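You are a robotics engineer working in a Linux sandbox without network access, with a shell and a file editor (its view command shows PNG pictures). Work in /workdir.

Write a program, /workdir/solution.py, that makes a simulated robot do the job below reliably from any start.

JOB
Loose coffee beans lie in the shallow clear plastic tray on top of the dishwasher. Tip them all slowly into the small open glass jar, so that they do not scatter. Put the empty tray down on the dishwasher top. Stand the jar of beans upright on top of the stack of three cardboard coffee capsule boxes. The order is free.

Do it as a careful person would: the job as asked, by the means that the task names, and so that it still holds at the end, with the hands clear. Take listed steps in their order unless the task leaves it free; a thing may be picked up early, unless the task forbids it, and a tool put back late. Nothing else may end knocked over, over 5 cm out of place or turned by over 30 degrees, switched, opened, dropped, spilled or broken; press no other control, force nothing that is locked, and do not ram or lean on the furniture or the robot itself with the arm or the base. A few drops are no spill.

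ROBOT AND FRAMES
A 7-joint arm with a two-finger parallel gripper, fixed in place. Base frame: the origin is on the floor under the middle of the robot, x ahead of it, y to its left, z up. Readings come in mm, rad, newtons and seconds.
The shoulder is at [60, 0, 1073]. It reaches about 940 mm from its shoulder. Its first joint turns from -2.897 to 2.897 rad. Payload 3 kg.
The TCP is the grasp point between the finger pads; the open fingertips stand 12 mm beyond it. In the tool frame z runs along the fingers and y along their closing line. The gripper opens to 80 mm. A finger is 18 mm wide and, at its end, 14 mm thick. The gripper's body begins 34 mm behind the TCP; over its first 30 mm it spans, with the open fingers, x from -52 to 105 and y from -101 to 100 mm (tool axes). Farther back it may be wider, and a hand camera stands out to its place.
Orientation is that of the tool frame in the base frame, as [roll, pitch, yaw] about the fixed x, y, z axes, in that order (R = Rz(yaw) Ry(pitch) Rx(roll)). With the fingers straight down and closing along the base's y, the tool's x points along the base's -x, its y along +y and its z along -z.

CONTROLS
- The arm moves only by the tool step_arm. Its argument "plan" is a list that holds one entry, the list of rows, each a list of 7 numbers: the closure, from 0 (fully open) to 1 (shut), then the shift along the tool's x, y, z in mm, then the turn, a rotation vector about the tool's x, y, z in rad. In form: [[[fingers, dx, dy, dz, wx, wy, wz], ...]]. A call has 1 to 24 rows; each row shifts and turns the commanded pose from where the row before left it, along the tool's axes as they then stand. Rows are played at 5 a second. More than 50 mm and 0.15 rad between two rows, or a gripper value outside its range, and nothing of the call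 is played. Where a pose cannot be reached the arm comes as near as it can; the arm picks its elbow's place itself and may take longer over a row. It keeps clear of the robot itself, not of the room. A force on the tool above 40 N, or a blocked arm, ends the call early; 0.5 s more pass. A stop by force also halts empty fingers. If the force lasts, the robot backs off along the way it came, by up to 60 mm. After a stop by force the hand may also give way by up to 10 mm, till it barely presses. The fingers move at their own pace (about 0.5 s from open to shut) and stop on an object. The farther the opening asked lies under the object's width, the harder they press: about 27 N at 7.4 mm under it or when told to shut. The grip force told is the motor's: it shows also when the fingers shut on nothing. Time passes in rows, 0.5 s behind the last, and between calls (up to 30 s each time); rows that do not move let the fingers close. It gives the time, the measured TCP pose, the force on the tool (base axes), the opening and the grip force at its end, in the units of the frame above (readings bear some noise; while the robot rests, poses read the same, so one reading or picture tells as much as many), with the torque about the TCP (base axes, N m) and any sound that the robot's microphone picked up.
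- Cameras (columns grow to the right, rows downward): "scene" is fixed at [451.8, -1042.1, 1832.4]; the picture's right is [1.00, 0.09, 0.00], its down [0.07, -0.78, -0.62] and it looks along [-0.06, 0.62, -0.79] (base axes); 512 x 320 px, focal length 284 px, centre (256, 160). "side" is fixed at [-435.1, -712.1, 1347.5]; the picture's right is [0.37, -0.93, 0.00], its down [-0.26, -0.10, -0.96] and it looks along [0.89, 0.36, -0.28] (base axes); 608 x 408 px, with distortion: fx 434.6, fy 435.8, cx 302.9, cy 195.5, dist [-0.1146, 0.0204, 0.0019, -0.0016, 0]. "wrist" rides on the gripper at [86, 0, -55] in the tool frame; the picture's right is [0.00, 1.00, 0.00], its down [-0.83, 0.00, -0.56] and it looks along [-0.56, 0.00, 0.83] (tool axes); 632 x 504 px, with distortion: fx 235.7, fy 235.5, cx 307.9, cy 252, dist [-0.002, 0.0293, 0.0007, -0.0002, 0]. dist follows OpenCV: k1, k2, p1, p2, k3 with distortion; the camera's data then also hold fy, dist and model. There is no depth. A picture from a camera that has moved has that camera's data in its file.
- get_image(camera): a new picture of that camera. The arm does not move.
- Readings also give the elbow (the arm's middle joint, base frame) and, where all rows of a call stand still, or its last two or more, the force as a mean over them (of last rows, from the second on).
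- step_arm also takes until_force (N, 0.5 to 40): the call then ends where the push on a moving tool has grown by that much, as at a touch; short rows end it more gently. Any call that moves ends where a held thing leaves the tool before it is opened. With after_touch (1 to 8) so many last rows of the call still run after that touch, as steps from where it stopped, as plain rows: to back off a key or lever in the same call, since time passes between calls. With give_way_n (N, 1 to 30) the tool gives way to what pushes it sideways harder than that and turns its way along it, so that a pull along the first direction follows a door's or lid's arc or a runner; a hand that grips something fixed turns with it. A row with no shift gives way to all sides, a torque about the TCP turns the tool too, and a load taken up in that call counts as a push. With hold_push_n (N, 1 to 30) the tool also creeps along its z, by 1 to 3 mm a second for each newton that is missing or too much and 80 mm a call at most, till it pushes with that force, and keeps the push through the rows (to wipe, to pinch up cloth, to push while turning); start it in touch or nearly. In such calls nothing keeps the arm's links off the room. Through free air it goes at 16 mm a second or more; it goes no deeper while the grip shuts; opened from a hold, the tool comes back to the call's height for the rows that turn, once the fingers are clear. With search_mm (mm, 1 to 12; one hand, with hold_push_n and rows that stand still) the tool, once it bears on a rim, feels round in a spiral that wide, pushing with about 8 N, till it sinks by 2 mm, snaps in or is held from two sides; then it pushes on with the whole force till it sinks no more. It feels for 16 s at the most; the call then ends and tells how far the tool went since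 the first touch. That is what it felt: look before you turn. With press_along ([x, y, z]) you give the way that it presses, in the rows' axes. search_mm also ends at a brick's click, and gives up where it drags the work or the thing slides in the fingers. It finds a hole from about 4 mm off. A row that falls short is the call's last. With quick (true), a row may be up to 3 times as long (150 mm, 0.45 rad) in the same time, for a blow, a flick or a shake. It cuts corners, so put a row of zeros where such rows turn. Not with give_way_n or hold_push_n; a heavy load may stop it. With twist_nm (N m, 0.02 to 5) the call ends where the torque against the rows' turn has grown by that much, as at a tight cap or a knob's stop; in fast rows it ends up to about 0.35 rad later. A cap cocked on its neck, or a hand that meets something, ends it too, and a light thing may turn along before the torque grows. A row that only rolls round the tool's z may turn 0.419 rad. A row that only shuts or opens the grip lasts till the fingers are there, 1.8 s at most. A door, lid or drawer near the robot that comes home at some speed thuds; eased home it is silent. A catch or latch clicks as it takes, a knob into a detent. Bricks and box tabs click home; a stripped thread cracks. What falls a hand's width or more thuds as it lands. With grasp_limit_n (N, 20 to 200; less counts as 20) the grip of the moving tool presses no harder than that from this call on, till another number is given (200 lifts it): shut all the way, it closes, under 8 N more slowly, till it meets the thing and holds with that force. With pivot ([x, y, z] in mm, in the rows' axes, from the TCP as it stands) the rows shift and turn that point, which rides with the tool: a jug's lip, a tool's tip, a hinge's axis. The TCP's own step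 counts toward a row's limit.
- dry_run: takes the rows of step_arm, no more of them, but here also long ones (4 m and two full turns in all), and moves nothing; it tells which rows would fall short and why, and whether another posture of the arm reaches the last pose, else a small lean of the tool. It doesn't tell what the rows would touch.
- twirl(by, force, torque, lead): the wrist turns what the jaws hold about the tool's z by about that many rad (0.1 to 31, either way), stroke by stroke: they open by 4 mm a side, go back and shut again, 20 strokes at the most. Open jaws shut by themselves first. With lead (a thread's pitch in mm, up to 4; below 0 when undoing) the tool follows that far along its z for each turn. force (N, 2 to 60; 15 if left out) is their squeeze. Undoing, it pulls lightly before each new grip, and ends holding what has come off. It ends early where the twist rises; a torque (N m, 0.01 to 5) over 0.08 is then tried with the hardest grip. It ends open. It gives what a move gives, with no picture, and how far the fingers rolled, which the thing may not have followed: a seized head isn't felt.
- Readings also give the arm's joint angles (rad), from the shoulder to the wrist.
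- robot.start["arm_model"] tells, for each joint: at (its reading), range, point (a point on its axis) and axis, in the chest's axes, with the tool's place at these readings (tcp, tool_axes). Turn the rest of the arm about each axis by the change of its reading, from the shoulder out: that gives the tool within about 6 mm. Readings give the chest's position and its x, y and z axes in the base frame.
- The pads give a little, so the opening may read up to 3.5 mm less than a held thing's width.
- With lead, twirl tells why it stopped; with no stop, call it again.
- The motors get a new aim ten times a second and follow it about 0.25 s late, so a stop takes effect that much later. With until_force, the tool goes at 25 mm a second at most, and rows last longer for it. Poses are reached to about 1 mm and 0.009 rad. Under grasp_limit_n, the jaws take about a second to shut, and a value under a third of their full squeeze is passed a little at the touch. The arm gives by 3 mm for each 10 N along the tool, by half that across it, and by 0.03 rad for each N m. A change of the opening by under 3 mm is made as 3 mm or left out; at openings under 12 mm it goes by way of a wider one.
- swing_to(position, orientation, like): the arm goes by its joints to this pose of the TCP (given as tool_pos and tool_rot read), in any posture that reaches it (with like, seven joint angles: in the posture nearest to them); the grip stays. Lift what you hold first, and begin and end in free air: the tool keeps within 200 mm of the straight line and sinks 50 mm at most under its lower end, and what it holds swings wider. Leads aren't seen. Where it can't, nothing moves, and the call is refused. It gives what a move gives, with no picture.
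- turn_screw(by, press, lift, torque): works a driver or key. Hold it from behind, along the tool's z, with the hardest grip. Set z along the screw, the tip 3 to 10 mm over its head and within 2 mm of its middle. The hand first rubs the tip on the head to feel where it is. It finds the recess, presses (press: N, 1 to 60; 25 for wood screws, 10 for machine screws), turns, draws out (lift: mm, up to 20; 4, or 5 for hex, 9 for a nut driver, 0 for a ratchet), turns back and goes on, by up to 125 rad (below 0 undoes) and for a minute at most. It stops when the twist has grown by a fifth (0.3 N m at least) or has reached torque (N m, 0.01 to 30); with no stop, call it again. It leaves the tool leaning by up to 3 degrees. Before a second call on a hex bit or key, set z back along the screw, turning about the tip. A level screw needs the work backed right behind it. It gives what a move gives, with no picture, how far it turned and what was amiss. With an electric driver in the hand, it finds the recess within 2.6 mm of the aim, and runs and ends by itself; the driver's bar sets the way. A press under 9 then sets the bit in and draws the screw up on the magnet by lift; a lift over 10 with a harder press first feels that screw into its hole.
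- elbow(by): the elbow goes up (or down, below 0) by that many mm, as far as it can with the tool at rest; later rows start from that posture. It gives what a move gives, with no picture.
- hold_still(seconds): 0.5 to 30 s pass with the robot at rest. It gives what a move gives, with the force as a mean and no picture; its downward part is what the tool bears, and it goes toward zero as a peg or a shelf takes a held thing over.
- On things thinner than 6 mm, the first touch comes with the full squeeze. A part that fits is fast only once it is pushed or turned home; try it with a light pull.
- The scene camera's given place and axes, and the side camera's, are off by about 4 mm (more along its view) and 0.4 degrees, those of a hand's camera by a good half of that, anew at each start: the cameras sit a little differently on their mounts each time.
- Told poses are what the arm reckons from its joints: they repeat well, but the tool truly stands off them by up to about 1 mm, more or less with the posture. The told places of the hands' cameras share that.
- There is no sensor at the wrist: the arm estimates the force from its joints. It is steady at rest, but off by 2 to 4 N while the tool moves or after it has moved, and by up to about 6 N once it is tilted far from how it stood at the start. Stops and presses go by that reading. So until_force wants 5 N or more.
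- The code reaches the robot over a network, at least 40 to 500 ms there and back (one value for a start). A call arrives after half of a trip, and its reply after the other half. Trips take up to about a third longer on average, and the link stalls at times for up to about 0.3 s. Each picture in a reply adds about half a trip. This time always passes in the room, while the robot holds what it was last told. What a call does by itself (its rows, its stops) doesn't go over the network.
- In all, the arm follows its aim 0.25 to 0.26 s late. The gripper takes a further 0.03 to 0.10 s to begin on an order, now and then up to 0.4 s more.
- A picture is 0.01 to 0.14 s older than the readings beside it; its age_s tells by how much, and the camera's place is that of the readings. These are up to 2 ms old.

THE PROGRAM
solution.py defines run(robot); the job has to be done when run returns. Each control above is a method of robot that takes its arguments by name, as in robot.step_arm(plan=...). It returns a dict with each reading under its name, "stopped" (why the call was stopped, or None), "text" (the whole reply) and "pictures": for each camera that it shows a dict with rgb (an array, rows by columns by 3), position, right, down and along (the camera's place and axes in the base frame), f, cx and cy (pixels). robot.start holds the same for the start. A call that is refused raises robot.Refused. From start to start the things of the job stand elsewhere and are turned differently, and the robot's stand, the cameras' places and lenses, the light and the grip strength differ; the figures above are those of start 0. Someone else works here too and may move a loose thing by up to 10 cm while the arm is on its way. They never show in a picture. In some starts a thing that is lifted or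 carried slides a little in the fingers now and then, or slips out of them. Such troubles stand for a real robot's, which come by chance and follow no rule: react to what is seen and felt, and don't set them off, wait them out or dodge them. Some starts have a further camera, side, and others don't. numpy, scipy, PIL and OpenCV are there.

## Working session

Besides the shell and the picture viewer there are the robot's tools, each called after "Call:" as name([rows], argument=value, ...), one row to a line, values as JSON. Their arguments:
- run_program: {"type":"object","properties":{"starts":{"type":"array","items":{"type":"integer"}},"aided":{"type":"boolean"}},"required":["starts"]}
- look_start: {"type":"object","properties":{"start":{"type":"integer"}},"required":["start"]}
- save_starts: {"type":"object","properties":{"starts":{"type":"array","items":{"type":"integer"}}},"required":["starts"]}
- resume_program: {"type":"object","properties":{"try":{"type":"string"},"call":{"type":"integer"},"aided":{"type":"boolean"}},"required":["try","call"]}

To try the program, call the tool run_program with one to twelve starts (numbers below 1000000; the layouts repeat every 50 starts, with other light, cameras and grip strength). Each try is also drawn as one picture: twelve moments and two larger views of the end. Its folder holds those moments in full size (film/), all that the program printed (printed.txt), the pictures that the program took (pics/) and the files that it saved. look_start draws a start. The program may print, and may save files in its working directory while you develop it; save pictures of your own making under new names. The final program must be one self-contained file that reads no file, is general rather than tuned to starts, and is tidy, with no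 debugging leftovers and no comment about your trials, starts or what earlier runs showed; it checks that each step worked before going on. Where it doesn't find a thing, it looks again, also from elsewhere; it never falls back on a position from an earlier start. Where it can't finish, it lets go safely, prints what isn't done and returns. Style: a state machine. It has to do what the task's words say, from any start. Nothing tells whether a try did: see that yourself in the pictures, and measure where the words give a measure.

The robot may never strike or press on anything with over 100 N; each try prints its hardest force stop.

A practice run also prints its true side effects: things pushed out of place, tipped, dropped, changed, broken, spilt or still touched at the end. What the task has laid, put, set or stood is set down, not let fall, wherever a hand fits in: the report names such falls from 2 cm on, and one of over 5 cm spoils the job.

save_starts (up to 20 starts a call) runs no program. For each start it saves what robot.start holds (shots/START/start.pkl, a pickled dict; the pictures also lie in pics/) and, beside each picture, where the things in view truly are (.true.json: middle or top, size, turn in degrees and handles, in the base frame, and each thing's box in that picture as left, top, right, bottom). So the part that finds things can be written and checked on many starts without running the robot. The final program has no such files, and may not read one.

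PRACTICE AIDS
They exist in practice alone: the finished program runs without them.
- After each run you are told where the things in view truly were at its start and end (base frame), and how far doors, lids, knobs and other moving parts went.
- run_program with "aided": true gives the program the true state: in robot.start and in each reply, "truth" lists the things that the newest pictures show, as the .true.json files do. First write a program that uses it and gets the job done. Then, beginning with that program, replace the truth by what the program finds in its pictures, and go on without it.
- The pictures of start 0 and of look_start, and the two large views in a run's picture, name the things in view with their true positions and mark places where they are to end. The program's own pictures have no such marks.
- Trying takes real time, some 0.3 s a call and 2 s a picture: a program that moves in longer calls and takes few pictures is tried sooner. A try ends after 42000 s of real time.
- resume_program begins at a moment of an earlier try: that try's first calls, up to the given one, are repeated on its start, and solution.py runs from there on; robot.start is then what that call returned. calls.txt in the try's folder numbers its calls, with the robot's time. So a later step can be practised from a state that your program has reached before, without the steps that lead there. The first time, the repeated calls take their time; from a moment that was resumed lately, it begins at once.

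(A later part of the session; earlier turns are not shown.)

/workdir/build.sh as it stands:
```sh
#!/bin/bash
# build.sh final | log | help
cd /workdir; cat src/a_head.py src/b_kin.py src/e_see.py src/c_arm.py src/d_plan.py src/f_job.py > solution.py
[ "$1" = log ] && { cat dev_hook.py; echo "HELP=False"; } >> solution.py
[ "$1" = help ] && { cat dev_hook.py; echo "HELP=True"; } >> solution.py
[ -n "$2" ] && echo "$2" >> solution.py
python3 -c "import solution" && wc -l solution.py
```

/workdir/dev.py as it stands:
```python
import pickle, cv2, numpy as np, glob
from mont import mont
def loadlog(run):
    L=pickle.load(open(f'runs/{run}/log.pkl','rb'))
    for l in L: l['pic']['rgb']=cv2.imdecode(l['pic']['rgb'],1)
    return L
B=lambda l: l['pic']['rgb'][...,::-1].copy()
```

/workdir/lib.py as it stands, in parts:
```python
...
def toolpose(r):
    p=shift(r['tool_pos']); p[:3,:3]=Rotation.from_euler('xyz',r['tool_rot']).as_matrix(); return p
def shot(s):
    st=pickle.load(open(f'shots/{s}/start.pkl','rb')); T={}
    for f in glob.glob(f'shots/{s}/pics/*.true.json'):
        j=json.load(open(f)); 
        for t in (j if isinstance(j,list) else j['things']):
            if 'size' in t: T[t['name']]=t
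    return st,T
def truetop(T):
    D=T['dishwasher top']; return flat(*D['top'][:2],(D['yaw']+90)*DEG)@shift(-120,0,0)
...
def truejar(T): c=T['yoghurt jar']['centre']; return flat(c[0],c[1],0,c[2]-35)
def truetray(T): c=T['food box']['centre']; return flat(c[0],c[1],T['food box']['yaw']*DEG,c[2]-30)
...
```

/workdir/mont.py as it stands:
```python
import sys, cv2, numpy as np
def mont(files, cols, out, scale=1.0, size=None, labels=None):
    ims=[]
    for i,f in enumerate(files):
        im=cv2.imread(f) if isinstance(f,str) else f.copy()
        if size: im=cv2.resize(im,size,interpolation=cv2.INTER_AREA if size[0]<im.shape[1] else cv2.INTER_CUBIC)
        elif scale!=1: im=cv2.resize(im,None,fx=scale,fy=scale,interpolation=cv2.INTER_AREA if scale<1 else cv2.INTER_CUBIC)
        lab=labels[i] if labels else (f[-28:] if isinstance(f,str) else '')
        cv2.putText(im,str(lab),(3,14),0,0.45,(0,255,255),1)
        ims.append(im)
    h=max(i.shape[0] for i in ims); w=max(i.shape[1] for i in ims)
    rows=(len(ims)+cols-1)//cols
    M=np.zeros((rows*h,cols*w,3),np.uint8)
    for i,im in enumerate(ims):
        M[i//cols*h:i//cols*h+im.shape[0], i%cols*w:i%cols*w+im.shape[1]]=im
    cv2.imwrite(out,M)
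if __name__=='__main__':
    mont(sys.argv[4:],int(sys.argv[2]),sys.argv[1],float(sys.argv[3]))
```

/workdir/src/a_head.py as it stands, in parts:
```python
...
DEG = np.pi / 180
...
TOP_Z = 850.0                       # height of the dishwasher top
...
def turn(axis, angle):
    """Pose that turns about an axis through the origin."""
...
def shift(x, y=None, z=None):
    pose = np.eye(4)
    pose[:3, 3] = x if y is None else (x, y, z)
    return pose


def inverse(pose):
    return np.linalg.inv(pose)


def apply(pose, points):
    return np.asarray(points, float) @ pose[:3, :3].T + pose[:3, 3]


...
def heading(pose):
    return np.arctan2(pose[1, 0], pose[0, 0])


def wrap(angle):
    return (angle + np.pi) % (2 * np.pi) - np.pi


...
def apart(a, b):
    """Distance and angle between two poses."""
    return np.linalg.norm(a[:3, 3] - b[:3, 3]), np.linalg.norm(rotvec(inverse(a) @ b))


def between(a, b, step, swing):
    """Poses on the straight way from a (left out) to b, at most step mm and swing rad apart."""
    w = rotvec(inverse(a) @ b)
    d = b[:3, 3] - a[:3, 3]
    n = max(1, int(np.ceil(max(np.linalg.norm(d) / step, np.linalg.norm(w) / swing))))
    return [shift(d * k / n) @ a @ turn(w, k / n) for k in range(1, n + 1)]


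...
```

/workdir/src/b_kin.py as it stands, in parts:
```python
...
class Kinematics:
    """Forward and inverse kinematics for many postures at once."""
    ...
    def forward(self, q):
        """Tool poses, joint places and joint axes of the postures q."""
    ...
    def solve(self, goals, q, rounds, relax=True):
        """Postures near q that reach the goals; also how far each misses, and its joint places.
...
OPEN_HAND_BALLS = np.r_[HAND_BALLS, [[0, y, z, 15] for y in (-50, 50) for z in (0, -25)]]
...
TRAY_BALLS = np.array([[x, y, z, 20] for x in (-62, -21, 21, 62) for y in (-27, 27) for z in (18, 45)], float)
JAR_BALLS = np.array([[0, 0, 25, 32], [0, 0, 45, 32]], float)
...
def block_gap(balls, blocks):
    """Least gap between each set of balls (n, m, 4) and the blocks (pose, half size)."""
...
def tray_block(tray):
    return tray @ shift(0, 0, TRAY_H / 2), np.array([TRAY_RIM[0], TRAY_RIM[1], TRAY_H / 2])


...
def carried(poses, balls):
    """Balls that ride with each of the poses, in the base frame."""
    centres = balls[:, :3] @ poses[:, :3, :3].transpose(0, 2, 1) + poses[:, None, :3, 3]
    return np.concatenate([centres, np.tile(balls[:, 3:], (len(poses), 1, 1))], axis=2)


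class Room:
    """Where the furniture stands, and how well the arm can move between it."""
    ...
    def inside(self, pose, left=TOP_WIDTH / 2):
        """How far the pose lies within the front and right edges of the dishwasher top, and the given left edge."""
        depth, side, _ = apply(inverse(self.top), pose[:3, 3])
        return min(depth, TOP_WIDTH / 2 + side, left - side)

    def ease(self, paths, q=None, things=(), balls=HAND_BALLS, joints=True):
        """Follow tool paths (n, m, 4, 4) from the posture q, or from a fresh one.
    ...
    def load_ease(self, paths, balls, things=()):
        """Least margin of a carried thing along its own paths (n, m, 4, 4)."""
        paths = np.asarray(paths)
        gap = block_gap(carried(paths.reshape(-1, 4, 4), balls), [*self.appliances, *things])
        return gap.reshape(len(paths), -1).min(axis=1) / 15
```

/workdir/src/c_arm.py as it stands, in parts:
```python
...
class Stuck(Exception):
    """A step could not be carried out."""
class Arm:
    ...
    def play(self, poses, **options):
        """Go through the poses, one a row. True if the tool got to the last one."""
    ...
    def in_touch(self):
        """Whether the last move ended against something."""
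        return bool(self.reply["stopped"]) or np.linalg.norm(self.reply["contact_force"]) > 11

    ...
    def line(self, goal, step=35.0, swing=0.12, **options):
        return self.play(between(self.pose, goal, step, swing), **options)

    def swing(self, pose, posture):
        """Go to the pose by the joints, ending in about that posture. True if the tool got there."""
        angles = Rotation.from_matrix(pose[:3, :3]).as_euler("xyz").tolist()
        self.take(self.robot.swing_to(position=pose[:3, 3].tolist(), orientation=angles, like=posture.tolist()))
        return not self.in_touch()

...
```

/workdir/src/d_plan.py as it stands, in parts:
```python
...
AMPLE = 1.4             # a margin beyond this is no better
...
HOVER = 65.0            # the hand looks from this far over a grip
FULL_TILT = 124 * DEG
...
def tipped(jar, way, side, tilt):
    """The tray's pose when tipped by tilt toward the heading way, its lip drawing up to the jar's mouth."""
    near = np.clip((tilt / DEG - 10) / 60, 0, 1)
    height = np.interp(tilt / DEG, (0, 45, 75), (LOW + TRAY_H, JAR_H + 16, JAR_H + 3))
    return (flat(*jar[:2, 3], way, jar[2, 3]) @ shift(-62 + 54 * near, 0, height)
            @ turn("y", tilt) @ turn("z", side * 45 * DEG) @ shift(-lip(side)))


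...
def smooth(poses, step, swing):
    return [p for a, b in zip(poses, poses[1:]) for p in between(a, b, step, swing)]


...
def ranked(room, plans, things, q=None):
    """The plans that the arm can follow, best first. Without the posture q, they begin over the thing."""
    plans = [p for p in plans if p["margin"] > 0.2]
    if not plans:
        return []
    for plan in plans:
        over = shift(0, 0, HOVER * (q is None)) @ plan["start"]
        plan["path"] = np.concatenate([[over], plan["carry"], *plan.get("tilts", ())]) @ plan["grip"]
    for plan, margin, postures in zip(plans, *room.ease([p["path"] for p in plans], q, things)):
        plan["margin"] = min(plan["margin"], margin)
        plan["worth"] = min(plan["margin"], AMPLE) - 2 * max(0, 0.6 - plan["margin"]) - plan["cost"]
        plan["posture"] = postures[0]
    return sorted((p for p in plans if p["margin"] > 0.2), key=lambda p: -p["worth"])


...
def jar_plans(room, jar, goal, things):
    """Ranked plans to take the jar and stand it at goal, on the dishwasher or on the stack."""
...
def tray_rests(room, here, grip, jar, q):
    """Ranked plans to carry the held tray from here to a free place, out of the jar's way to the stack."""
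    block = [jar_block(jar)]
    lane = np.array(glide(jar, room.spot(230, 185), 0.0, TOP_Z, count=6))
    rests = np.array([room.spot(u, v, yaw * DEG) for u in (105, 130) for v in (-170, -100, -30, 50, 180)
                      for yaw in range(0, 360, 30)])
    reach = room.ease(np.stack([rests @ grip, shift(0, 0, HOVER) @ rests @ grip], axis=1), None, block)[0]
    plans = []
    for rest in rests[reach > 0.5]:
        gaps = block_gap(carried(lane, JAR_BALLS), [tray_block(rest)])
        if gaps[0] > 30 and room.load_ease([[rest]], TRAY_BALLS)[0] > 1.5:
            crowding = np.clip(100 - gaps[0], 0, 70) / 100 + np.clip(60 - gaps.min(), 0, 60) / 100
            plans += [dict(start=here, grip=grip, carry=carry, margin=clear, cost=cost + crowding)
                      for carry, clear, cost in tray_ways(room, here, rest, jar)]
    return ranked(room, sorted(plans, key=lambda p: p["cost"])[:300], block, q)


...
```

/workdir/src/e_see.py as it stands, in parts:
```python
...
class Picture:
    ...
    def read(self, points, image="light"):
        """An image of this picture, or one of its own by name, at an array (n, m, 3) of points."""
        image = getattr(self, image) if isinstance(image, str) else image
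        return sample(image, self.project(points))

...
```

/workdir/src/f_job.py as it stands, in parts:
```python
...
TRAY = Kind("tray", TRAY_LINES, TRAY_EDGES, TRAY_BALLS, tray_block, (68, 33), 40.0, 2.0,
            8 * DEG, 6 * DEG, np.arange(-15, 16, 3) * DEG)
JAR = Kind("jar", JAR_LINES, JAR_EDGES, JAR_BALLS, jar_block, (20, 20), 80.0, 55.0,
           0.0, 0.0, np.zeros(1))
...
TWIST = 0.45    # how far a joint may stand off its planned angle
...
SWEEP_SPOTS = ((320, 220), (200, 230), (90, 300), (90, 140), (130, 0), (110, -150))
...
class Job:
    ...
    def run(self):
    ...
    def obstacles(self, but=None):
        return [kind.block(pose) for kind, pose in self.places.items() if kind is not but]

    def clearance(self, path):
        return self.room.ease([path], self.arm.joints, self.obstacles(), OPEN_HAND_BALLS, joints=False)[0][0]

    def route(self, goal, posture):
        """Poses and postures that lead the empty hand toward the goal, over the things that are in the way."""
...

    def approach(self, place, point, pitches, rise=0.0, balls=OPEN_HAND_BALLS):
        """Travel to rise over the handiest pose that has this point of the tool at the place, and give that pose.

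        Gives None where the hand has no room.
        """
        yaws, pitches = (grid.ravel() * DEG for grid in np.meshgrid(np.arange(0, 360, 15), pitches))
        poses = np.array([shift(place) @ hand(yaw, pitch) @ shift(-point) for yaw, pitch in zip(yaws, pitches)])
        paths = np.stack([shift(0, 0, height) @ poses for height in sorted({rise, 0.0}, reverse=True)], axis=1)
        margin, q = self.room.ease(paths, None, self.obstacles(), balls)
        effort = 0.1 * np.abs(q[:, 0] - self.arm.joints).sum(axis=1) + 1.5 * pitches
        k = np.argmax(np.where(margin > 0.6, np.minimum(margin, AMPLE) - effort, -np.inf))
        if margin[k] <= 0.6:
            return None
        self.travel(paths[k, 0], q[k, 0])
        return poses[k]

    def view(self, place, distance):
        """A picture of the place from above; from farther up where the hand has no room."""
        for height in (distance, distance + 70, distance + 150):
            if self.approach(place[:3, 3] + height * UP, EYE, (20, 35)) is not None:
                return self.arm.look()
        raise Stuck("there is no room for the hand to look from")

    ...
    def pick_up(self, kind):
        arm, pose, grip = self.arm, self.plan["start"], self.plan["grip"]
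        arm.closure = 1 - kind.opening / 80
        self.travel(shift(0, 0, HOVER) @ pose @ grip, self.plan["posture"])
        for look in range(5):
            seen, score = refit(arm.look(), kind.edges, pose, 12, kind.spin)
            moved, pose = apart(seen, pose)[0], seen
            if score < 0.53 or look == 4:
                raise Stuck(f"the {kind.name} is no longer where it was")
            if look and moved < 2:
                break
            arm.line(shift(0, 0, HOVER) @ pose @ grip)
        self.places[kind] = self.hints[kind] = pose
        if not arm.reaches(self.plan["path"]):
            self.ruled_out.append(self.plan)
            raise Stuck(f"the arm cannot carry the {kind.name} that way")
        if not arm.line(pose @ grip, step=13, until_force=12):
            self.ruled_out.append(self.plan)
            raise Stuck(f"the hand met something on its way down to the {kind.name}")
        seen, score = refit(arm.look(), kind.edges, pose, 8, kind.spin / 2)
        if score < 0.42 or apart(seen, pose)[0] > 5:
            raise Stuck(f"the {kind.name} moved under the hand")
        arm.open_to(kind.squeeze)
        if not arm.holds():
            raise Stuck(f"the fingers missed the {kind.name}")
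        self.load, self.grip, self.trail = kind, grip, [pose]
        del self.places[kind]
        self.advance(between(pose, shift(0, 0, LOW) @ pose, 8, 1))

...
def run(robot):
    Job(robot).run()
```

```bash
cd /workdir && cat > t_full.py <<'E'
# offline run of the planning side of the job with a fake arm: t_full.py FIRST STEP [SEED]
from lib import *
import sys
class FakeArm:
    closure=0
    def look(self): return None
    def reaches(self,p): return True
class Dry(Job):
    def __init__(s,n,seed):
        st,T=shot(n); s.kin=Kinematics(st); s.room=Room(s.kin,truetop(T)); s.arm=FakeArm()
        s.arm.joints=np.array(st['joint angles']); s.arm.pose=toolpose(st)
        tray,jar=truetray(T),truejar(T)
        if seed:
            rng=np.random.default_rng(seed*100+n)
            for _ in range(500):
                t=shift(*rng.uniform(-70,70,2),0)@tray@turn('z',rng.uniform(-3,3)); j=shift(*rng.uniform(-70,70,2),0)@jar
                if (s.room.inside(t)>70 and s.room.inside(j)>45 and block_gap(carried(j[None],JAR_BALLS),[tray_block(t),*s.room.appliances])[0]>25
                    and s.room.load_ease([[t]],TRAY_BALLS)[0]>1): tray,jar=t,j; break
        s.true={TRAY:tray,JAR:jar}; s.places={}; s.hints={}; s.has_beans={TRAY:True,JAR:False}; s.ruled_out=[]
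        s.pours=s.sweeps=s.jar_moves=0; s.jar_raised=s.stacked=s.stack_seen=False; s.load=None; s.strays=[]; s.out=[]
        s.arm.robot=type('R',(),{'Refused':KeyboardInterrupt}); s.note('jar%s tray%s'%(s.uv(jar),s.uv(tray)))
        s.view(s.room.spot(150,0),500)
    def uv(s,p): return '(%d,%d)'%tuple(apply(inverse(s.room.top),p[:3,3])[:2])
    def note(s,t): s.out.append(t)
    def travel(s,goal,posture): s.route(goal,posture); s.arm.pose=goal; s.arm.joints=posture
    def survey(s):
        s.places={}
        for k in (TRAY,JAR): s.view(s.true[k],240); s.places[k]=s.hints[k]=s.true[k]
        return s.decide
    def find_stack(s): s.view(s.room.stack@shift(-110,0,0),260); s.stack_seen=True; return s.decide
    def pick_up(s,kind):
        p=s.plan
        try: s.travel(shift(0,0,HOVER)@p['start']@p['grip'],p['posture'])
        except Stuck:
            s.note('!ROUTE'); s.ruled_out.append(p); raise
        s.note('%s %.2f/%.2f'%(kind.name,p['margin'],p['worth'])+(' p%.0f'%(np.arccos(-p['grip'][2,2])/DEG) if kind is JAR else '')+' j3 %.1f h%.0f'%(p['posture'][2],p['carry'][4][2,3]-850))
        s.load,s.grip,s.trail=kind,p['grip'],[p['start']]; del s.places[kind]; s.advance([p['start']])
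    def advance(s,poses):
        path=np.array(poses)@s.grip; s.arm.joints=s.room.ease([path],s.arm.joints)[1][0,-1]; s.arm.pose=path[-1]; s.trail+=list(poses)
    def pour(s):
        s.advance(s.plan['tilts'][0]); s.pours+=1; s.has_beans={TRAY:False,JAR:True}; return s.put_tray_down
    def set_down(s,pose):
        s.advance([pose,shift(0,0,HOVER)@pose]); k=s.load; s.load=None; s.true[k]=s.places[k]=s.hints[k]=pose; s.note('->'+s.uv(pose))
    def inspect(s): s.view(s.room.stack@shift(-150,0,0),260); s.stacked=True; return s.find_strays
    def find_strays(s):
        for spot in SWEEP_SPOTS: s.view(s.room.spot(*spot),260)
    def let_go(s):
        s.note('!SETBACK')
        if s.load: s.load=None; s.note('!HELD')
        s.places={}
if __name__=='__main__':
    seed=int(sys.argv[3]) if len(sys.argv)>3 else 0
    todo=range(int(sys.argv[1]),50,int(sys.argv[2])) if ',' not in sys.argv[1] else [int(x) for x in sys.argv[1].split(',') if x]
    for n in todo:
        t0=time.process_time(); j=Dry(n,seed); j.run(); print(n,' '.join(j.out),'%.0fs'%(time.process_time()-t0),flush=True)
E
export OMP_NUM_THREADS=1 OPENBLAS_NUM_THREADS=1; (timeout 560 python3 t_full.py 0 2 > v/full0.txt 2>&1 &) ; timeout 560 python3 t_full.py 1 2 > v/full1.txt 2>&1; sleep 5; cat v/full0.txt v/full1.txt
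```

```text
0 jar(51,200) tray(120,-133) tray 0.68/0.47 j3 0.0 h22 ->(105,-30) jar 0.70/0.35 p10 j3 -0.5 h22 ->(505,223) 14s
2 jar(225,194) tray(83,-143) jar 0.92/0.92 p0 j3 0.0 h22 ->(150,170) tray 1.12/1.01 j3 -0.0 h22 ->(105,-100) jar 0.70/0.35 p10 j3 -0.1 h22 ->(505,223) 19s
4 jar(78,121) tray(93,-154) tray 1.47/0.93 j3 -0.0 h88 ->(105,-100) jar 0.63/-0.03 p18 j3 -0.1 h22 ->(505,223) 5s
6 jar(30,8) tray(106,-131) tray 0.92/0.37 j3 -0.0 h88 ->(130,-170) jar 0.92/0.92 p0 j3 -0.0 h22 ->(505,223) 9s
8 jar(147,145) tray(72,-205) tray 1.20/0.63 j3 -0.0 h88 ->(130,-170) jar 0.92/0.92 p0 j3 -0.0 h22 ->(505,223) 9s
10 jar(68,-30) tray(84,-184) tray 0.79/0.21 j3 -0.0 h88 ->(105,180) jar 0.92/0.92 p0 j3 -0.0 h22 ->(505,223) 6s
12 jar(166,146) tray(73,-115) jar 0.92/0.92 p0 j3 0.1 h22 ->(150,170) tray 1.22/1.11 j3 -0.0 h22 ->(105,-100) jar 0.70/0.35 p10 j3 -0.1 h22 ->(505,223) 16s
14 jar(45,19) tray(55,-140) tray 1.10/0.70 j3 -0.0 h88 ->(130,-170) jar 0.92/0.92 p0 j3 -0.0 h22 ->(505,223) 7s
16 jar(150,195) tray(67,-239) tray 1.52/0.81 j3 -0.1 h88 ->(105,-30) jar 0.92/0.92 p0 j3 -0.0 h22 ->(505,223) 7s
fetch_tray: there is no clear way for the hand
fetch_tray: there is no clear way for the hand
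18 jar(126,100) tray(80,-64) !ROUTE !SETBACK jar 0.92/0.92 p0 j3 0.1 h22 ->(75,170) !ROUTE !SETBACK tray 0.58/0.39 j3 1.0 h22 ->(130,-100) jar 0.70/0.35 p10 j3 -0.4 h22 ->(505,223) 22s
20 jar(209,192) tray(123,-79) jar 0.92/0.92 p0 j3 0.1 h22 ->(150,170) tray 0.87/0.82 j3 -0.0 h22 ->(105,-100) jar 0.92/0.92 p0 j3 -0.0 h22 ->(505,223) 20s
22 jar(213,188) tray(69,-101) jar 0.92/0.92 p0 j3 0.2 h22 ->(150,170) tray 1.43/1.29 j3 -0.0 h22 ->(105,-100) jar 0.79/0.16 p18 j3 -0.1 h22 ->(505,223) 18s
24 jar(88,230) tray(74,-235) tray 1.16/0.63 j3 -0.1 h88 ->(105,-30) jar 0.64/0.01 p18 j3 -0.3 h22 ->(505,223) 7s
26 jar(230,154) tray(76,-156) jar 0.92/0.92 p0 j3 -0.0 h22 ->(150,170) tray 1.34/1.23 j3 -0.0 h22 ->(105,-100) jar 0.70/0.35 p10 j3 0.0 h22 ->(505,223) 20s
28 jar(89,100) tray(84,-59) jar 0.92/0.92 p0 j3 0.0 h22 ->(150,170) tray 0.59/0.54 j3 -0.0 h22 ->(130,-100) jar 0.70/0.35 p10 j3 -0.1 h22 ->(505,223) 22s
30 jar(35,146) tray(72,-158) tray 1.05/0.47 j3 -0.1 h88 ->(105,-100) jar 0.92/0.92 p0 j3 -0.0 h22 ->(505,223) 7s
32 jar(168,196) tray(108,-206) tray 1.04/0.54 j3 -0.0 h88 ->(130,-30) jar 0.75/0.12 p18 j3 -0.1 h22 ->(505,223) 6s
34 jar(209,261) tray(92,-40) tray 0.84/0.76 j3 -0.0 h22 ->(105,50) jar 0.92/0.92 p0 j3 -0.0 h22 ->(505,223) 6s
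36 jar(61,261) tray(90,-197) tray 0.84/0.57 j3 0.4 h22 ->(105,-30) jar 0.70/0.35 p10 j3 0.1 h22 ->(505,223) 7s
38 jar(154,234) tray(65,-101) tray 0.92/0.42 j3 1.2 h88 ->(130,-170) jar 0.72/0.09 p18 j3 -0.1 h22 ->(505,223) 5s
40 jar(179,166) tray(66,-30) tray 0.83/0.41 j3 -0.0 h88 ->(105,-30) jar 0.70/0.35 p10 j3 -0.0 h22 ->(505,223) 6s
42 jar(58,33) tray(66,-93) jar 0.92/0.92 p0 j3 -0.0 h22 ->(150,170) tray 1.22/1.10 j3 -0.0 h22 ->(105,-100) jar 0.70/0.35 p10 j3 -0.1 h22 ->(505,223) 16s
1 jar(197,259) tray(107,-148) tray 1.27/0.69 j3 -0.1 h88 ->(105,50) jar 0.70/0.35 p10 j3 -0.1 h22 ->(505,223) 7s
3 jar(161,181) tray(69,-83) tray 1.40/1.29 j3 -0.0 h22 ->(105,-30) jar 0.82/-0.11 p25 j3 0.0 h22 ->(505,223) 6s
5 jar(212,235) tray(66,-196) tray 1.04/0.90 j3 -0.0 h22 ->(105,50) jar 0.70/0.35 p10 j3 -0.1 h22 ->(505,223) 8s
7 jar(154,265) tray(53,-102) tray 1.10/0.42 j3 -0.0 h88 ->(105,50) jar 0.75/0.58 p5 j3 -0.0 h22 ->(505,223) 8s
9 jar(113,116) tray(77,-33) tray 1.17/1.06 j3 -0.0 h22 ->(105,-100) jar 0.70/0.35 p10 j3 -0.1 h22 ->(505,223) 6s
11 jar(99,82) tray(50,-153) tray 1.38/0.84 j3 -0.1 h88 ->(130,-170) jar 0.71/0.08 p18 j3 0.2 h22 ->(505,223) 5s
13 jar(46,228) tray(52,-1) tray 0.83/0.31 j3 -0.0 h88 ->(130,-30) jar 0.65/-0.22 p25 j3 0.0 h22 ->(505,223) 6s
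15 jar(29,40) tray(94,-235) tray 0.86/0.40 j3 -0.1 h88 ->(105,-170) jar 0.70/0.35 p10 j3 -0.0 h22 ->(505,223) 6s
17 jar(145,49) tray(118,-189) jar 0.92/0.92 p0 j3 -0.0 h22 ->(75,60) tray 0.73/0.27 j3 -0.0 h88 ->(105,-170) jar 0.92/0.92 p0 j3 -0.0 h22 ->(505,223) 24s
19 jar(187,177) tray(86,-55) tray 0.71/0.66 j3 -0.0 h22 ->(105,-30) jar 0.92/0.92 p0 j3 -0.0 h22 ->(505,223) 15s
21 jar(184,249) tray(135,40) tray 1.08/0.99 j3 -0.0 h22 ->(105,50) jar 0.70/0.35 p10 j3 -0.1 h22 ->(505,223) 6s
23 jar(55,199) tray(88,-79) jar 0.92/0.92 p0 j3 0.1 h22 ->(150,170) tray 0.87/0.81 j3 -0.0 h22 ->(105,-100) jar 0.92/0.92 p0 j3 -0.0 h22 ->(505,223) 20s
25 jar(144,45) tray(112,-235) jar 0.92/0.92 p0 j3 -0.2 h22 ->(75,120) tray 0.99/0.50 j3 -0.0 h88 ->(105,-100) jar 0.92/0.92 p0 j3 -0.0 h22 ->(505,223) 17s
27 jar(218,221) tray(88,-46) jar 0.92/0.92 p0 j3 -0.1 h22 ->(75,215) tray 0.67/0.52 j3 0.0 h22 ->(130,-30) jar 0.67/0.32 p10 j3 -0.4 h22 ->(505,223) 17s
29 jar(95,164) tray(71,-21) tray 1.01/0.58 j3 -0.0 h88 ->(130,-100) jar 0.70/0.35 p10 j3 -0.3 h22 ->(505,223) 7s
31 jar(26,94) tray(77,-18) tray 0.95/0.43 j3 -0.1 h88 ->(130,-170) jar 0.92/0.92 p0 j3 -0.0 h22 ->(505,223) 7s
33 jar(103,170) tray(74,-179) tray 0.87/0.39 j3 0.5 h88 ->(130,-100) jar 0.70/0.35 p10 j3 -0.3 h22 ->(505,223) 7s
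35 jar(200,133) tray(83,-82) jar 0.92/0.92 p0 j3 0.0 h22 ->(150,170) tray 1.28/1.16 j3 -0.2 h22 ->(105,-100) jar 0.70/0.35 p10 j3 0.0 h22 ->(505,223) 14s
37 jar(123,169) tray(128,-85) tray 0.98/0.92 j3 -0.0 h22 ->(105,-100) jar 0.70/0.35 p10 j3 -0.2 h22 ->(505,223) 7s
39 jar(104,201) tray(55,-21) jar 0.92/0.92 p0 j3 0.0 h22 ->(150,170) tray 0.87/0.84 j3 -0.0 h22 ->(105,-100) jar 0.92/0.92 p0 j3 -0.0 h22 ->(505,223) 17s
stack_jar: there is no clear way for the hand
stack_jar: there is no clear way for the hand
stack_jar: there is no clear way for the hand
41 jar(61,11) tray(75,-118) tray 0.79/0.22 j3 -0.0 h88 ->(130,180) !ROUTE !SETBACK !ROUTE !SETBACK !ROUTE !SETBACK jar 0.65/-0.61 p25 j3 -0.0 h22 ->(505,223) 11s
43 jar(206,215) tray(69,-202) tray 1.25/0.63 j3 -0.0 h88 ->(105,-170) jar 0.83/0.20 p18 j3 -0.0 h22 ->(505,223) 5s
45 jar(141,87) tray(75,-174) tray 1.16/0.53 j3 0.0 h88 ->(105,-100) jar 0.65/0.30 p10 j3 -0.0 h22 ->(505,223) 6s
47 jar(142,-20) tray(109,-215) jar 0.92/0.92 p0 j3 0.3 h22 ->(75,60) tray 1.09/0.65 j3 0.2 h88 ->(130,-170) jar 0.63/-0.03 p18 j3 0.1 h22 ->(505,223) 18s
49 jar(109,111) tray(55,-157) tray 1.19/0.74 j3 -0.0 h88 ->(130,-170) jar 0.84/0.21 p18 j3 0.0 h22 ->(505,223) 5s
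```

```bash
cd /workdir && cat > t_r3.py <<'E'
from t_full import *
import lib
n=int(sys.argv[1])
class D(Dry):
    def put_tray_down(s):
        way, side, jar = s.plan["way"], s.plan["side"], s.places[JAR]
        s.advance([tipped(jar, way, side, t) for t in np.linspace(FULL_TILT, 0, 25)[1:]])
        print('here',s.uv(s.trail[-1]),wrap(heading(s.trail[-1])-heading(s.room.top))/DEG,'start',s.uv(s.plan['start']),wrap(heading(s.plan['start'])-heading(s.room.top))/DEG,s.arm.joints, s.kin.low,s.kin.high)
        plans = tray_rests(s.room, s.trail[-1], s.grip, jar, s.arm.joints); seen=set()
        for p in plans:
            r=p['carry'][-1]; key=(s.uv(r),round(heading(r)/DEG))
            if key in seen: continue
            seen.add(key)
            if len(seen)>12: break
            J=jar_plans(s.room,jar,s.room.stack@shift(-18,0,0),[tray_block(r)])
            print(key,'m %.2f w %.2f c %.2f h%.0f'%(p['margin'],p['worth'],p['cost'],p['carry'][3][2,3]-850),'stack',len(J),'%.2f/%.2f'%(J[0]['margin'],J[0]['worth']) if J else '')
D(n,0).run()
E
export OMP_NUM_THREADS=1; python3 t_r3.py 41
```

```text
here (131,134) -85.00000000000001 start (75,-118) 18.0 [-0.76  0.13  0.01  2.4  -1.03  0.51 -1.55] [-2.86 -1.73 -2.86  0.1  -2.86 -0.58 -3.65] [2.86 1.73 2.86 3.04 2.86 3.12 2.08]
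('(130,180)', -120) m 1.39 w 0.43 c 0.95 h22 stack 45 0.63/-0.30
('(130,180)', -90) m 1.41 w 0.38 c 1.02 h22 stack 32 0.58/-0.39
('(130,-170)', -60) m 1.00 w 0.36 c 0.64 h88 stack 234 0.65/0.02
('(130,-170)', 30) m 0.93 w 0.34 c 0.59 h88 stack 174 0.65/0.02
('(105,180)', -90) m 1.34 w 0.29 c 1.05 h22 stack 44 0.65/-0.58
('(105,180)', -150) m 1.33 w 0.26 c 1.08 h22 stack 46 0.63/-0.33
('(105,-170)', 30) m 0.84 w 0.25 c 0.59 h88 stack 174 0.65/0.02
('(105,180)', -120) m 1.32 w 0.25 c 1.08 h22 stack 38 0.65/-0.58
('(105,-170)', -60) m 0.94 w 0.19 c 0.76 h88 stack 233 0.65/0.02
('(130,180)', -60) m 0.95 w 0.04 c 0.91 h22 stack 55 0.63/-0.30
('(130,180)', -150) m 0.93 w -0.12 c 1.05 h22 stack 40 0.59/-0.36
('(105,180)', -60) m 0.90 w -0.15 c 1.06 h22 stack 47 0.63/-0.30
not done: the tray is not put down
not done: the jar is not on the stack
```

```bash
cd /workdir && python3 - <<'E'
import re
p='src/d_plan.py'; s=open(p).read()
s=s.replace("""        plan["worth"] = min(plan["margin"], AMPLE) - 2 * max(0, 0.6 - plan["margin"]) - plan["cost"]
""","""        awkward = 2 * max(0, 0.6 - plan["margin"]) + 0.7 * max(0, np.abs(postures[:, 2]).max() - 0.6)
        plan["worth"] = min(plan["margin"], AMPLE) - awkward - plan["cost"]
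""")
s=s.replace("np.clip(60 - gaps.min(), 0, 60) / 100","np.clip(60 - gaps.min(), 0, 60) / 50")
open(p,'w').write(s)
p='src/f_job.py'; s=open(p).read()
s=s.replace("""        self.travel(shift(0, 0, HOVER) @ pose @ grip, self.plan["posture"])
        for look""","""        try:
            self.travel(shift(0, 0, HOVER) @ pose @ grip, self.plan["posture"])
        except Stuck:
            self.ruled_out.append(self.plan)
            raise
        for look""")
open(p,'w').write(s)
E
export OMP_NUM_THREADS=1 OPENBLAS_NUM_THREADS=1; (timeout 560 python3 t_full.py 0 2 > v/full0b.txt 2>&1 &) ; timeout 560 python3 t_full.py 1 2 > v/full1b.txt 2>&1; sleep 10; for k in 0 1; do diff <(sed 's/ [0-9]*s$//' v/full$k.txt) <(sed 's/ [0-9]*s$//' v/full${k}b.txt); done
```

```text
1c1
< 0 jar(51,200) tray(120,-133) tray 0.68/0.47 j3 0.0 h22 ->(105,-30) jar 0.70/0.35 p10 j3 -0.5 h22 ->(505,223)
---
> 0 jar(51,200) tray(120,-133) tray 0.68/0.47 j3 0.0 h22 ->(105,-30) jar 0.70/0.35 p10 j3 0.0 h22 ->(505,223)
4,5c4,5
< 6 jar(30,8) tray(106,-131) tray 0.92/0.37 j3 -0.0 h88 ->(130,-170) jar 0.92/0.92 p0 j3 -0.0 h22 ->(505,223)
< 8 jar(147,145) tray(72,-205) tray 1.20/0.63 j3 -0.0 h88 ->(130,-170) jar 0.92/0.92 p0 j3 -0.0 h22 ->(505,223)
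---
> 6 jar(30,8) tray(106,-131) tray 0.92/0.31 j3 -0.0 h88 ->(130,-170) jar 0.92/0.92 p0 j3 -0.0 h22 ->(505,223)
> 8 jar(147,145) tray(72,-205) tray 1.20/0.51 j3 -0.0 h88 ->(130,-170) jar 0.92/0.92 p0 j3 -0.0 h22 ->(505,223)
8c8
< 14 jar(45,19) tray(55,-140) tray 1.10/0.70 j3 -0.0 h88 ->(130,-170) jar 0.92/0.92 p0 j3 -0.0 h22 ->(505,223)
---
> 14 jar(45,19) tray(55,-140) tray 1.10/0.68 j3 -0.0 h88 ->(130,-170) jar 0.92/0.92 p0 j3 -0.0 h22 ->(505,223)
12c12,15
< 18 jar(126,100) tray(80,-64) !ROUTE !SETBACK jar 0.92/0.92 p0 j3 0.1 h22 ->(75,170) !ROUTE !SETBACK tray 0.58/0.39 j3 1.0 h22 ->(130,-100) jar 0.70/0.35 p10 j3 -0.4 h22 ->(505,223)
---
> fetch_tray: there is no clear way for the hand
> fetch_tray: there is no clear way for the hand
> fetch_tray: there is no clear way for the hand
> 18 jar(126,100) tray(80,-64) !ROUTE !SETBACK jar 0.92/0.92 p0 j3 0.1 h22 ->(75,170) !ROUTE !SETBACK !ROUTE !SETBACK !ROUTE !SETBACK !ROUTE !SETBACK tray 0.58/-0.25 j3 1.0 h22 ->(130,-170) jar 0.70/0.35 p10 j3 -0.4 h22 ->(505,223)
22,27d24
< 38 jar(154,234) tray(65,-101) tray 0.92/0.42 j3 1.2 h88 ->(130,-170) jar 0.72/0.09 p18 j3 -0.1 h22 ->(505,223)
< 40 jar(179,166) tray(66,-30) tray 0.83/0.41 j3 -0.0 h88 ->(105,-30) jar 0.70/0.35 p10 j3 -0.0 h22 ->(505,223)
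< 42 jar(58,33) tray(66,-93) jar 0.92/0.92 p0 j3 -0.0 h22 ->(150,170) tray 1.22/1.10 j3 -0.0 h22 ->(105,-100) jar 0.70/0.35 p10 j3 -0.1 h22 ->(505,223)
< 44 jar(52,184) tray(71,-184) tray 1.27/0.67 j3 -0.2 h88 ->(105,-30) jar 0.86/0.86 p0 j3 -0.0 h22 ->(505,223)
< 46 jar(72,128) tray(58,-55) tray 1.03/0.60 j3 0.0 h88 ->(130,-100) jar 0.92/0.92 p0 j3 -0.0 h22 ->(505,223)
< 48 jar(138,99) tray(60,-54) tray 0.87/0.33 j3 -0.0 h88 ->(130,-170) jar 0.89/0.26 p18 j3 0.2 h22 ->(505,223)
14c14
< 27 jar(218,221) tray(88,-46) jar 0.92/0.92 p0 j3 -0.1 h22 ->(75,215) tray 0.67/0.52 j3 0.0 h22 ->(130,-30) jar 0.67/0.32 p10 j3 -0.4 h22 ->(505,223)
---
> 27 jar(218,221) tray(88,-46) tray 0.67/0.23 j3 0.0 h88 ->(105,50) jar 0.70/0.35 p10 j3 0.0 h22 ->(505,223)
17c17
< 33 jar(103,170) tray(74,-179) tray 0.87/0.39 j3 0.5 h88 ->(130,-100) jar 0.70/0.35 p10 j3 -0.3 h22 ->(505,223)
---
> 33 jar(103,170) tray(74,-179) tray 0.87/0.13 j3 0.5 h88 ->(130,-170) jar 0.70/0.35 p10 j3 -0.3 h22 ->(505,223)
21,24c21
< stack_jar: there is no clear way for the hand
< stack_jar: there is no clear way for the hand
< stack_jar: there is no clear way for the hand
< 41 jar(61,11) tray(75,-118) tray 0.79/0.22 j3 -0.0 h88 ->(130,180) !ROUTE !SETBACK !ROUTE !SETBACK !ROUTE !SETBACK jar 0.65/-0.61 p25 j3 -0.0 h22 ->(505,223)
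---
> 41 jar(61,11) tray(75,-118) tray 0.79/0.22 j3 -0.0 h88 ->(130,-170) jar 0.63/-0.03 p18 j3 0.2 h22 ->(505,223)
26c23
< 45 jar(141,87) tray(75,-174) tray 1.16/0.53 j3 0.0 h88 ->(105,-100) jar 0.65/0.30 p10 j3 -0.0 h22 ->(505,223)
---
> 45 jar(141,87) tray(75,-174) tray 1.16/0.44 j3 0.0 h88 ->(105,-100) jar 0.65/0.30 p10 j3 -0.0 h22 ->(505,223)
```

```bash
cd /workdir && python3 - <<'E'
p='src/f_job.py'; s=open(p).read()
a=s.index("    def clearance(self, path):"); b=s.index("    def approach(self")
new='''    def clearance(self, paths, q):
        return self.room.ease(paths, q, self.obstacles(), OPEN_HAND_BALLS, joints=False)[0].min()

    def route(self, goal, posture, by_joints):
        """Stages (pose, posture) that lead the empty hand toward the goal, over the things that are in the way.

        Unless it goes by its joints, the arm has to follow them with an elbow of its own choice.
        There are no stages where no way is clear.
        """
        arm, best, least = self.arm, [], min(0.15, self.clearance([[self.arm.pose]], self.arm.joints) - 0.1)
        for height in (0, 180, 260, 350, 430):
            first, last = (shift(0, 0, max(0, TOP_Z + height - p[2, 3])) @ p for p in (arm.pose, goal))
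            a = self.kin.solve(first[None], arm.joints[None], 20, relax=False)[0][0]
            b = self.kin.solve(last[None], posture[None], 20)[0][0]
            postures = np.linspace(a, b, int(np.abs(b - a).max() / 0.12) + 2)
            poses = self.kin.forward(postures)[0]
            legs = [between(*ends, 40, 0.13) for ends in zip([arm.pose, *poses], [*poses, goal])]
            path, seeds = np.concatenate(legs), np.repeat([*postures, posture], [len(leg) for leg in legs], axis=0)
            margin = self.clearance(path[:, None], seeds) if by_joints else self.clearance([path], arm.joints)
            if margin > least:
                best, least = list(zip(poses, postures)), margin + 0.1
            if margin > 0.8:
                break
        return best

    def travel(self, goal, posture):
        """Bring the empty hand to the goal. If the arm falls short or ends up twisted, go by its joints."""
        arm = self.arm
        stages = self.route(goal, posture, by_joints=False)
        if stages:
            path = smooth([arm.pose, *(pose for pose, _ in stages), goal], 40, 0.13)
            arrived = arm.play(path)
            if arm.in_touch():
                k = int(np.argmin([np.dot(apart(pose, arm.pose), (1, 100)) for pose in path]))
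                arm.play(path[max(0, k - 3):k][::-1])
                raise Stuck("the hand met something on its way")
            if arrived and np.abs(arm.joints - posture).max() < TWIST:
                return
        stages = self.route(goal, posture, by_joints=True)
        if not stages:
            raise Stuck("there is no clear way for the hand")
        arm.line(stages[0][0])
        if arm.in_touch() or not (all(arm.swing(*stage) for stage in stages[:0:-4][::-1]) and arm.line(goal)):
            raise Stuck("the arm did not get to its goal")

'''
s=s[:a]+new+s[b:]
open(p,'w').write(s)
p='t_full.py'; s=open(p).read()
s=s.replace("def travel(s,goal,posture): s.route(goal,posture); s.arm.pose=goal; s.arm.joints=posture","""def travel(s,goal,posture):
        if not s.route(goal,posture,False):
            s.note('JOINTS')
            if not s.route(goal,posture,True): raise Stuck('no clear way')
        s.arm.pose=goal; s.arm.joints=posture""")
open(p,'w').write(s)
E
export OMP_NUM_THREADS=1 OPENBLAS_NUM_THREADS=1; (timeout 560 python3 t_full.py 18,38,41 2 > v/fa.txt 2>&1 &) ; timeout 560 python3 t_full.py 27,33,0,44 2; sleep 15; cat v/fa.txt
```

```text
27 jar(218,221) tray(88,-46) tray 0.67/0.23 j3 0.0 h88 ->(105,50) jar 0.70/0.35 p10 j3 0.0 h22 ->(505,223) 10s
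33 jar(103,170) tray(74,-179) tray 0.87/0.13 j3 0.5 h88 ->(130,-170) jar 0.70/0.35 p10 j3 -0.3 h22 ->(505,223) 6s
0 jar(51,200) tray(120,-133) tray 0.68/0.47 j3 0.0 h22 ->(105,-30) jar 0.70/0.35 p10 j3 0.0 h22 ->(505,223) 9s
44 jar(52,184) tray(71,-184) tray 1.27/0.67 j3 -0.2 h88 ->(105,-30) jar 0.86/0.86 p0 j3 -0.0 h22 ->(505,223) 7s
18 jar(126,100) tray(80,-64) JOINTS tray 0.85/-0.20 j3 1.2 h88 ->(105,-170) jar 0.70/0.35 p10 j3 0.0 h22 ->(505,223) 7s
38 jar(154,234) tray(65,-101) tray 0.92/-0.02 j3 1.2 h88 ->(130,-170) jar 0.72/0.09 p18 j3 -0.1 h22 ->(505,223) 6s
41 jar(61,11) tray(75,-118) tray 0.79/0.22 j3 -0.0 h88 ->(130,-170) jar 0.63/-0.03 p18 j3 0.2 h22 ->(505,223) 4s
```

```bash
cd /workdir && export OMP_NUM_THREADS=1 OPENBLAS_NUM_THREADS=1; (python3 t_full.py 0 1 1 > v/fs1.txt 2>&1 &) ; python3 t_full.py 0 1 2 > v/fs2.txt 2>&1; sleep 30; cat v/fs1.txt v/fs2.txt | grep -E '!|JOINTS|not done|:' ; wc -l v/fs1.txt v/fs2.txt
```

```text
1 jar(159,248) tray(72,-205) JOINTS tray 0.85/-0.01 j3 1.0 h88 ->(105,50) jar 0.70/0.35 p10 j3 -0.2 h22 ->(505,223) 8s
fetch_tray: no clear way
fetch_tray: no clear way
fetch_tray: no clear way
2 jar(184,252) tray(74,-134) JOINTS !ROUTE !SETBACK JOINTS !ROUTE !SETBACK JOINTS !ROUTE !SETBACK JOINTS tray 0.82/-0.24 j3 1.2 h88 ->(105,50) jar 0.70/0.35 p10 j3 -0.1 h22 ->(505,223) 16s
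stack_jar: no clear way
12 jar(173,100) tray(117,-45) tray 1.00/0.33 j3 -0.0 h88 ->(130,-170) JOINTS !ROUTE !SETBACK jar 0.82/-0.11 p25 j3 0.0 h22 ->(505,223) 10s
fetch_tray: no clear way
fetch_tray: no clear way
21 jar(207,223) tray(128,6) JOINTS !ROUTE !SETBACK jar 0.92/0.92 p0 j3 0.0 h22 ->(75,170) JOINTS !ROUTE !SETBACK JOINTS tray 0.86/-0.26 j3 1.3 h88 ->(105,-170) jar 0.70/0.35 p10 j3 -0.4 h22 ->(505,223) 21s
42 jar(103,81) tray(129,-48) JOINTS tray 0.76/-0.27 j3 1.3 h88 ->(105,-170) jar 0.70/0.35 p10 j3 -0.0 h22 ->(505,223) 8s
44 jar(90,175) tray(106,-201) JOINTS tray 0.92/0.00 j3 1.1 h88 ->(130,-100) jar 0.92/0.92 p0 j3 -0.0 h22 ->(505,223) 10s
47 jar(152,-30) tray(145,-181) jar 0.92/0.92 p0 j3 -0.1 h22 ->(75,60) JOINTS tray 0.95/0.13 j3 1.1 h88 ->(130,-170) jar 0.63/-0.03 p18 j3 0.1 h22 ->(505,223) 17s
   49 v/fs1.txt
   56 v/fs2.txt
  105 total
```

```bash
cd /workdir && cat v/fs1.txt v/fs2.txt | grep -E '!|not done' | cut -c1-60; wc -l v/fs1.txt v/fs2.txt; pgrep -f t_full; ./build.sh final; awk 'length>120' solution.py; cp solution.py v/final_B.py
```

```text
2 jar(184,252) tray(74,-134) JOINTS !ROUTE !SETBACK JOINTS !
12 jar(173,100) tray(117,-45) tray 1.00/0.33 j3 -0.0 h88 ->(
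21 jar(207,223) tray(128,6) JOINTS !ROUTE !SETBACK jar 0.92/
   50 v/fs1.txt
   56 v/fs2.txt
  106 total
1515 solution.py
```

Call:
run_program(starts=[268,288,291])

```text
start 268: the program ran to its end; ended at 265 s after 154 calls; force stops 0; side effects: none; picture: runs/030_start268/film.png
truly, at the start (base frame, mm): food box middle [295.0, -604.0, 880.0], turned -41.0 degrees; yoghurt jar middle [341.0, -440.0, 885.0], turned -128.0 degrees; dishwasher top top [335.0, -540.0, 850.0], turned -90.0 degrees; sealed box of medium roast capsules middle [738.0, -317.0, 1072.0], turned -90.0 degrees
truly, at the end (base frame, mm): food box middle [321.0, -711.0, 880.0], turned -120.0 degrees; yoghurt jar middle [720.0, -317.0, 1152.0], turned -127.0 degrees; dishwasher top top [335.0, -540.0, 850.0], turned -90.0 degrees; sealed box of medium roast capsules middle [739.0, -317.0, 1072.0], turned -90.0 degrees; kettle switch middle [502.0, -657.0, 888.0], turned to 0.0 degrees (shut 0.0, open 14.0); capsule lid middle [550.0, -542.0, 1099.0], turned to -0.0 degrees (shut 0.0, open 85.0); kettle lid middle [573.0, -736.0, 1074.0], turned to -0.0 degrees (shut 0.0, open 82.0); glass kettle middle [551.0, -711.0, 973.0], turned 132.0 degrees; coffee machine middle [619.0, -551.0, 973.0], turned -97.0 degrees; kettle base middle [575.0, -738.0, 861.0], turned 132.0 degrees; coffee machine lungo button middle [657.0, -587.0, 1098.0], slid to -0.0 (shut 0.0, open 3.0); dishwasher start button middle [213.0, -368.0, 792.0], slid to -0.0 (shut 0.0, open 3.0); dishwasher programme dial middle [206.0, -318.0, 790.0], turned to 0.0 degrees (shut 0.0, open 120.0); coffee machine water tank middle [734.0, -565.0, 977.0], turned -90.0 degrees; water tank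 lid middle [734.0, -565.0, 1093.0], turned -90.0 degrees; dishwasher power button middle [213.0, -268.0, 792.0], slid to -0.0 (shut 0.0, open 3.0)
truly, parts that move: capsule lid turns from 0 (shut) to 85 (open) degrees: -0 at the start, -0 to -0 on the way, -0 at the end; coffee machine power button slides from 0 (shut) to 3 (open) mm: -0 at the start, -0 to -0 on the way, -0 at the end; coffee machine espresso button slides from 0 (shut) to 3 (open) mm: -0 at the start, -0 to -0 on the way, -0 at the end; coffee machine lungo button slides from 0 (shut) to 3 (open) mm: -0 at the start, -0 to -0 on the way, -0 at the end; kettle lid turns from 0 (shut) to 82 (open) degrees: -0 at the start, -0 to -0 on the way, -0 at the end; kettle switch turns from 0 (shut) to 14 (open) degrees: 0 at the start, 0 to 0 on the way, 0 at the end; dishwasher start button slides from 0 (shut) to 3 (open) mm: -0 at the start, -0 to -0 on the way, -0 at the end; dishwasher programme dial turns from 0 (shut) to 120 (open) degrees: 0 at the start, 0 to 0 on the way, 0 at the end
pour: the arm was stopped while carrying the tray

start 288: the program ran to its end; ended at 225 s after 135 calls; force stops 0; side effects: none; picture: runs/030_start288/film.png
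truly, at the start (base frame, mm): food box middle [330.0, -641.0, 880.0], turned 152.0 degrees; yoghurt jar middle [419.0, -306.0, 885.0], turned 27.0 degrees; dishwasher top top [385.0, -540.0, 850.0], turned -90.0 degrees; sealed box of medium roast capsules middle [788.0, -317.0, 1072.0], turned -90.0 degrees
truly, at the end (base frame, mm): food box middle [361.0, -724.0, 880.0], turned 147.0 degrees; yoghurt jar middle [770.0, -317.0, 1152.0], turned 27.0 degrees; dishwasher top top [385.0, -540.0, 850.0], turned -90.0 degrees; sealed box of medium roast capsules middle [790.0, -318.0, 1072.0], turned -90.0 degrees; kettle switch middle [552.0, -657.0, 888.0], turned to 0.0 degrees (shut 0.0, open 14.0); capsule lid middle [600.0, -542.0, 1099.0], turned to -0.0 degrees (shut 0.0, open 85.0); kettle lid middle [623.0, -736.0, 1074.0], turned to -0.0 degrees (shut 0.0, open 82.0); glass kettle middle [601.0, -711.0, 973.0], turned 132.0 degrees; coffee machine middle [669.0, -551.0, 973.0], turned -97.0 degrees; kettle base middle [625.0, -738.0, 861.0], turned 132.0 degrees; coffee machine lungo button middle [707.0, -587.0, 1098.0], slid to -0.0 (shut 0.0, open 3.0); coffee machine espresso button middle [711.0, -556.0, 1098.0], slid to -0.0 (shut 0.0, open 3.0); coffee machine power button middle [715.0, -525.0, 1098.0], slid to -0.0 (shut 0.0, open 3.0); water tank lid middle [784.0, -565.0, 1093.0], turned -90.0 degrees; coffee machine water tank middle [784.0, -565.0, 977.0], turned -90.0 degrees
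truly, parts that move: capsule lid turns from 0 (shut) to 85 (open) degrees: -0 at the start, -0 to -0 on the way, -0 at the end; coffee machine power button slides from 0 (shut) to 3 (open) mm: -0 at the start, -0 to -0 on the way, -0 at the end; coffee machine espresso button slides from 0 (shut) to 3 (open) mm: -0 at the start, -0 to -0 on the way, -0 at the end; coffee machine lungo button slides from 0 (shut) to 3 (open) mm: -0 at the start, -0 to -0 on the way, -0 at the end; kettle lid turns from 0 (shut) to 82 (open) degrees: -0 at the start, -0 to -0 on the way, -0 at the end; kettle switch turns from 0 (shut) to 14 (open) degrees: 0 at the start, 0 to 0 on the way, 0 at the end; dishwasher programme dial turns from 0 (shut) to 120 (open) degrees: 0 at the start, 0 to 0 on the way, 0 at the end; dishwasher door turns from 0 (shut) to 88 (open) degrees: 0 at the start, 0 to 0 on the way, 0 at the end

start 291: the program ran to its end; ended at 214 s after 129 calls; force stops 0; side effects: none; picture: runs/030_start291/film.png
truly, at the start (base frame, mm): food box middle [340.0, -658.0, 880.0], turned -162.0 degrees; yoghurt jar middle [326.0, -529.0, 885.0], turned -158.0 degrees; dishwasher top top [385.0, -540.0, 850.0], turned -90.0 degrees; sealed box of medium roast capsules middle [788.0, -317.0, 1072.0], turned -90.0 degrees
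truly, at the end (base frame, mm): food box middle [399.0, -711.0, 880.0], turned 121.0 degrees; yoghurt jar middle [771.0, -317.0, 1152.0], turned -129.0 degrees; dishwasher top top [385.0, -540.0, 850.0], turned -90.0 degrees; sealed box of medium roast capsules middle [788.0, -318.0, 1072.0], turned -90.0 degrees; kettle switch middle [552.0, -657.0, 888.0], turned to 0.0 degrees (shut 0.0, open 14.0); capsule lid middle [600.0, -542.0, 1099.0], turned to -0.0 degrees (shut 0.0, open 85.0); kettle lid middle [622.0, -736.0, 1074.0], turned to -0.0 degrees (shut 0.0, open 82.0); glass kettle middle [601.0, -711.0, 973.0], turned 132.0 degrees; coffee machine middle [669.0, -551.0, 973.0], turned -97.0 degrees; kettle base middle [625.0, -738.0, 861.0], turned 132.0 degrees; coffee machine lungo button middle [707.0, -587.0, 1098.0], slid to -0.0 (shut 0.0, open 3.0); coffee machine espresso button middle [711.0, -556.0, 1098.0], slid to -0.0 (shut 0.0, open 3.0); coffee machine power button middle [715.0, -526.0, 1098.0], slid to -0.0 (shut 0.0, open 3.0); dishwasher programme dial middle [256.0, -318.0, 790.0], turned to 0.0 degrees (shut 0.0, open 120.0); water tank lid middle [784.0, -566.0, 1093.0], turned -90.0 degrees; coffee machine water tank middle [784.0, -566.0, 977.0], turned -90.0 degrees
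truly, parts that move: capsule lid turns from 0 (shut) to 85 (open) degrees: -0 at the start, -0 to -0 on the way, -0 at the end; coffee machine power button slides from 0 (shut) to 3 (open) mm: -0 at the start, -0 to -0 on the way, -0 at the end; coffee machine espresso button slides from 0 (shut) to 3 (open) mm: -0 at the start, -0 to -0 on the way, -0 at the end; coffee machine lungo button slides from 0 (shut) to 3 (open) mm: -0 at the start, -0 to -0 on the way, -0 at the end; kettle lid turns from 0 (shut) to 82 (open) degrees: -0 at the start, -0 to -0 on the way, -0 at the end; kettle switch turns from 0 (shut) to 14 (open) degrees: 0 at the start, 0 to 0 on the way, 0 at the end; dishwasher programme dial turns from 0 (shut) to 120 (open) degrees: 0 at the start, 0 to 0 on the way, 0 at the end; dishwasher door turns from 0 (shut) to 88 (open) degrees: 0 at the start, 0 to 0 on the way, 0 at the end
```

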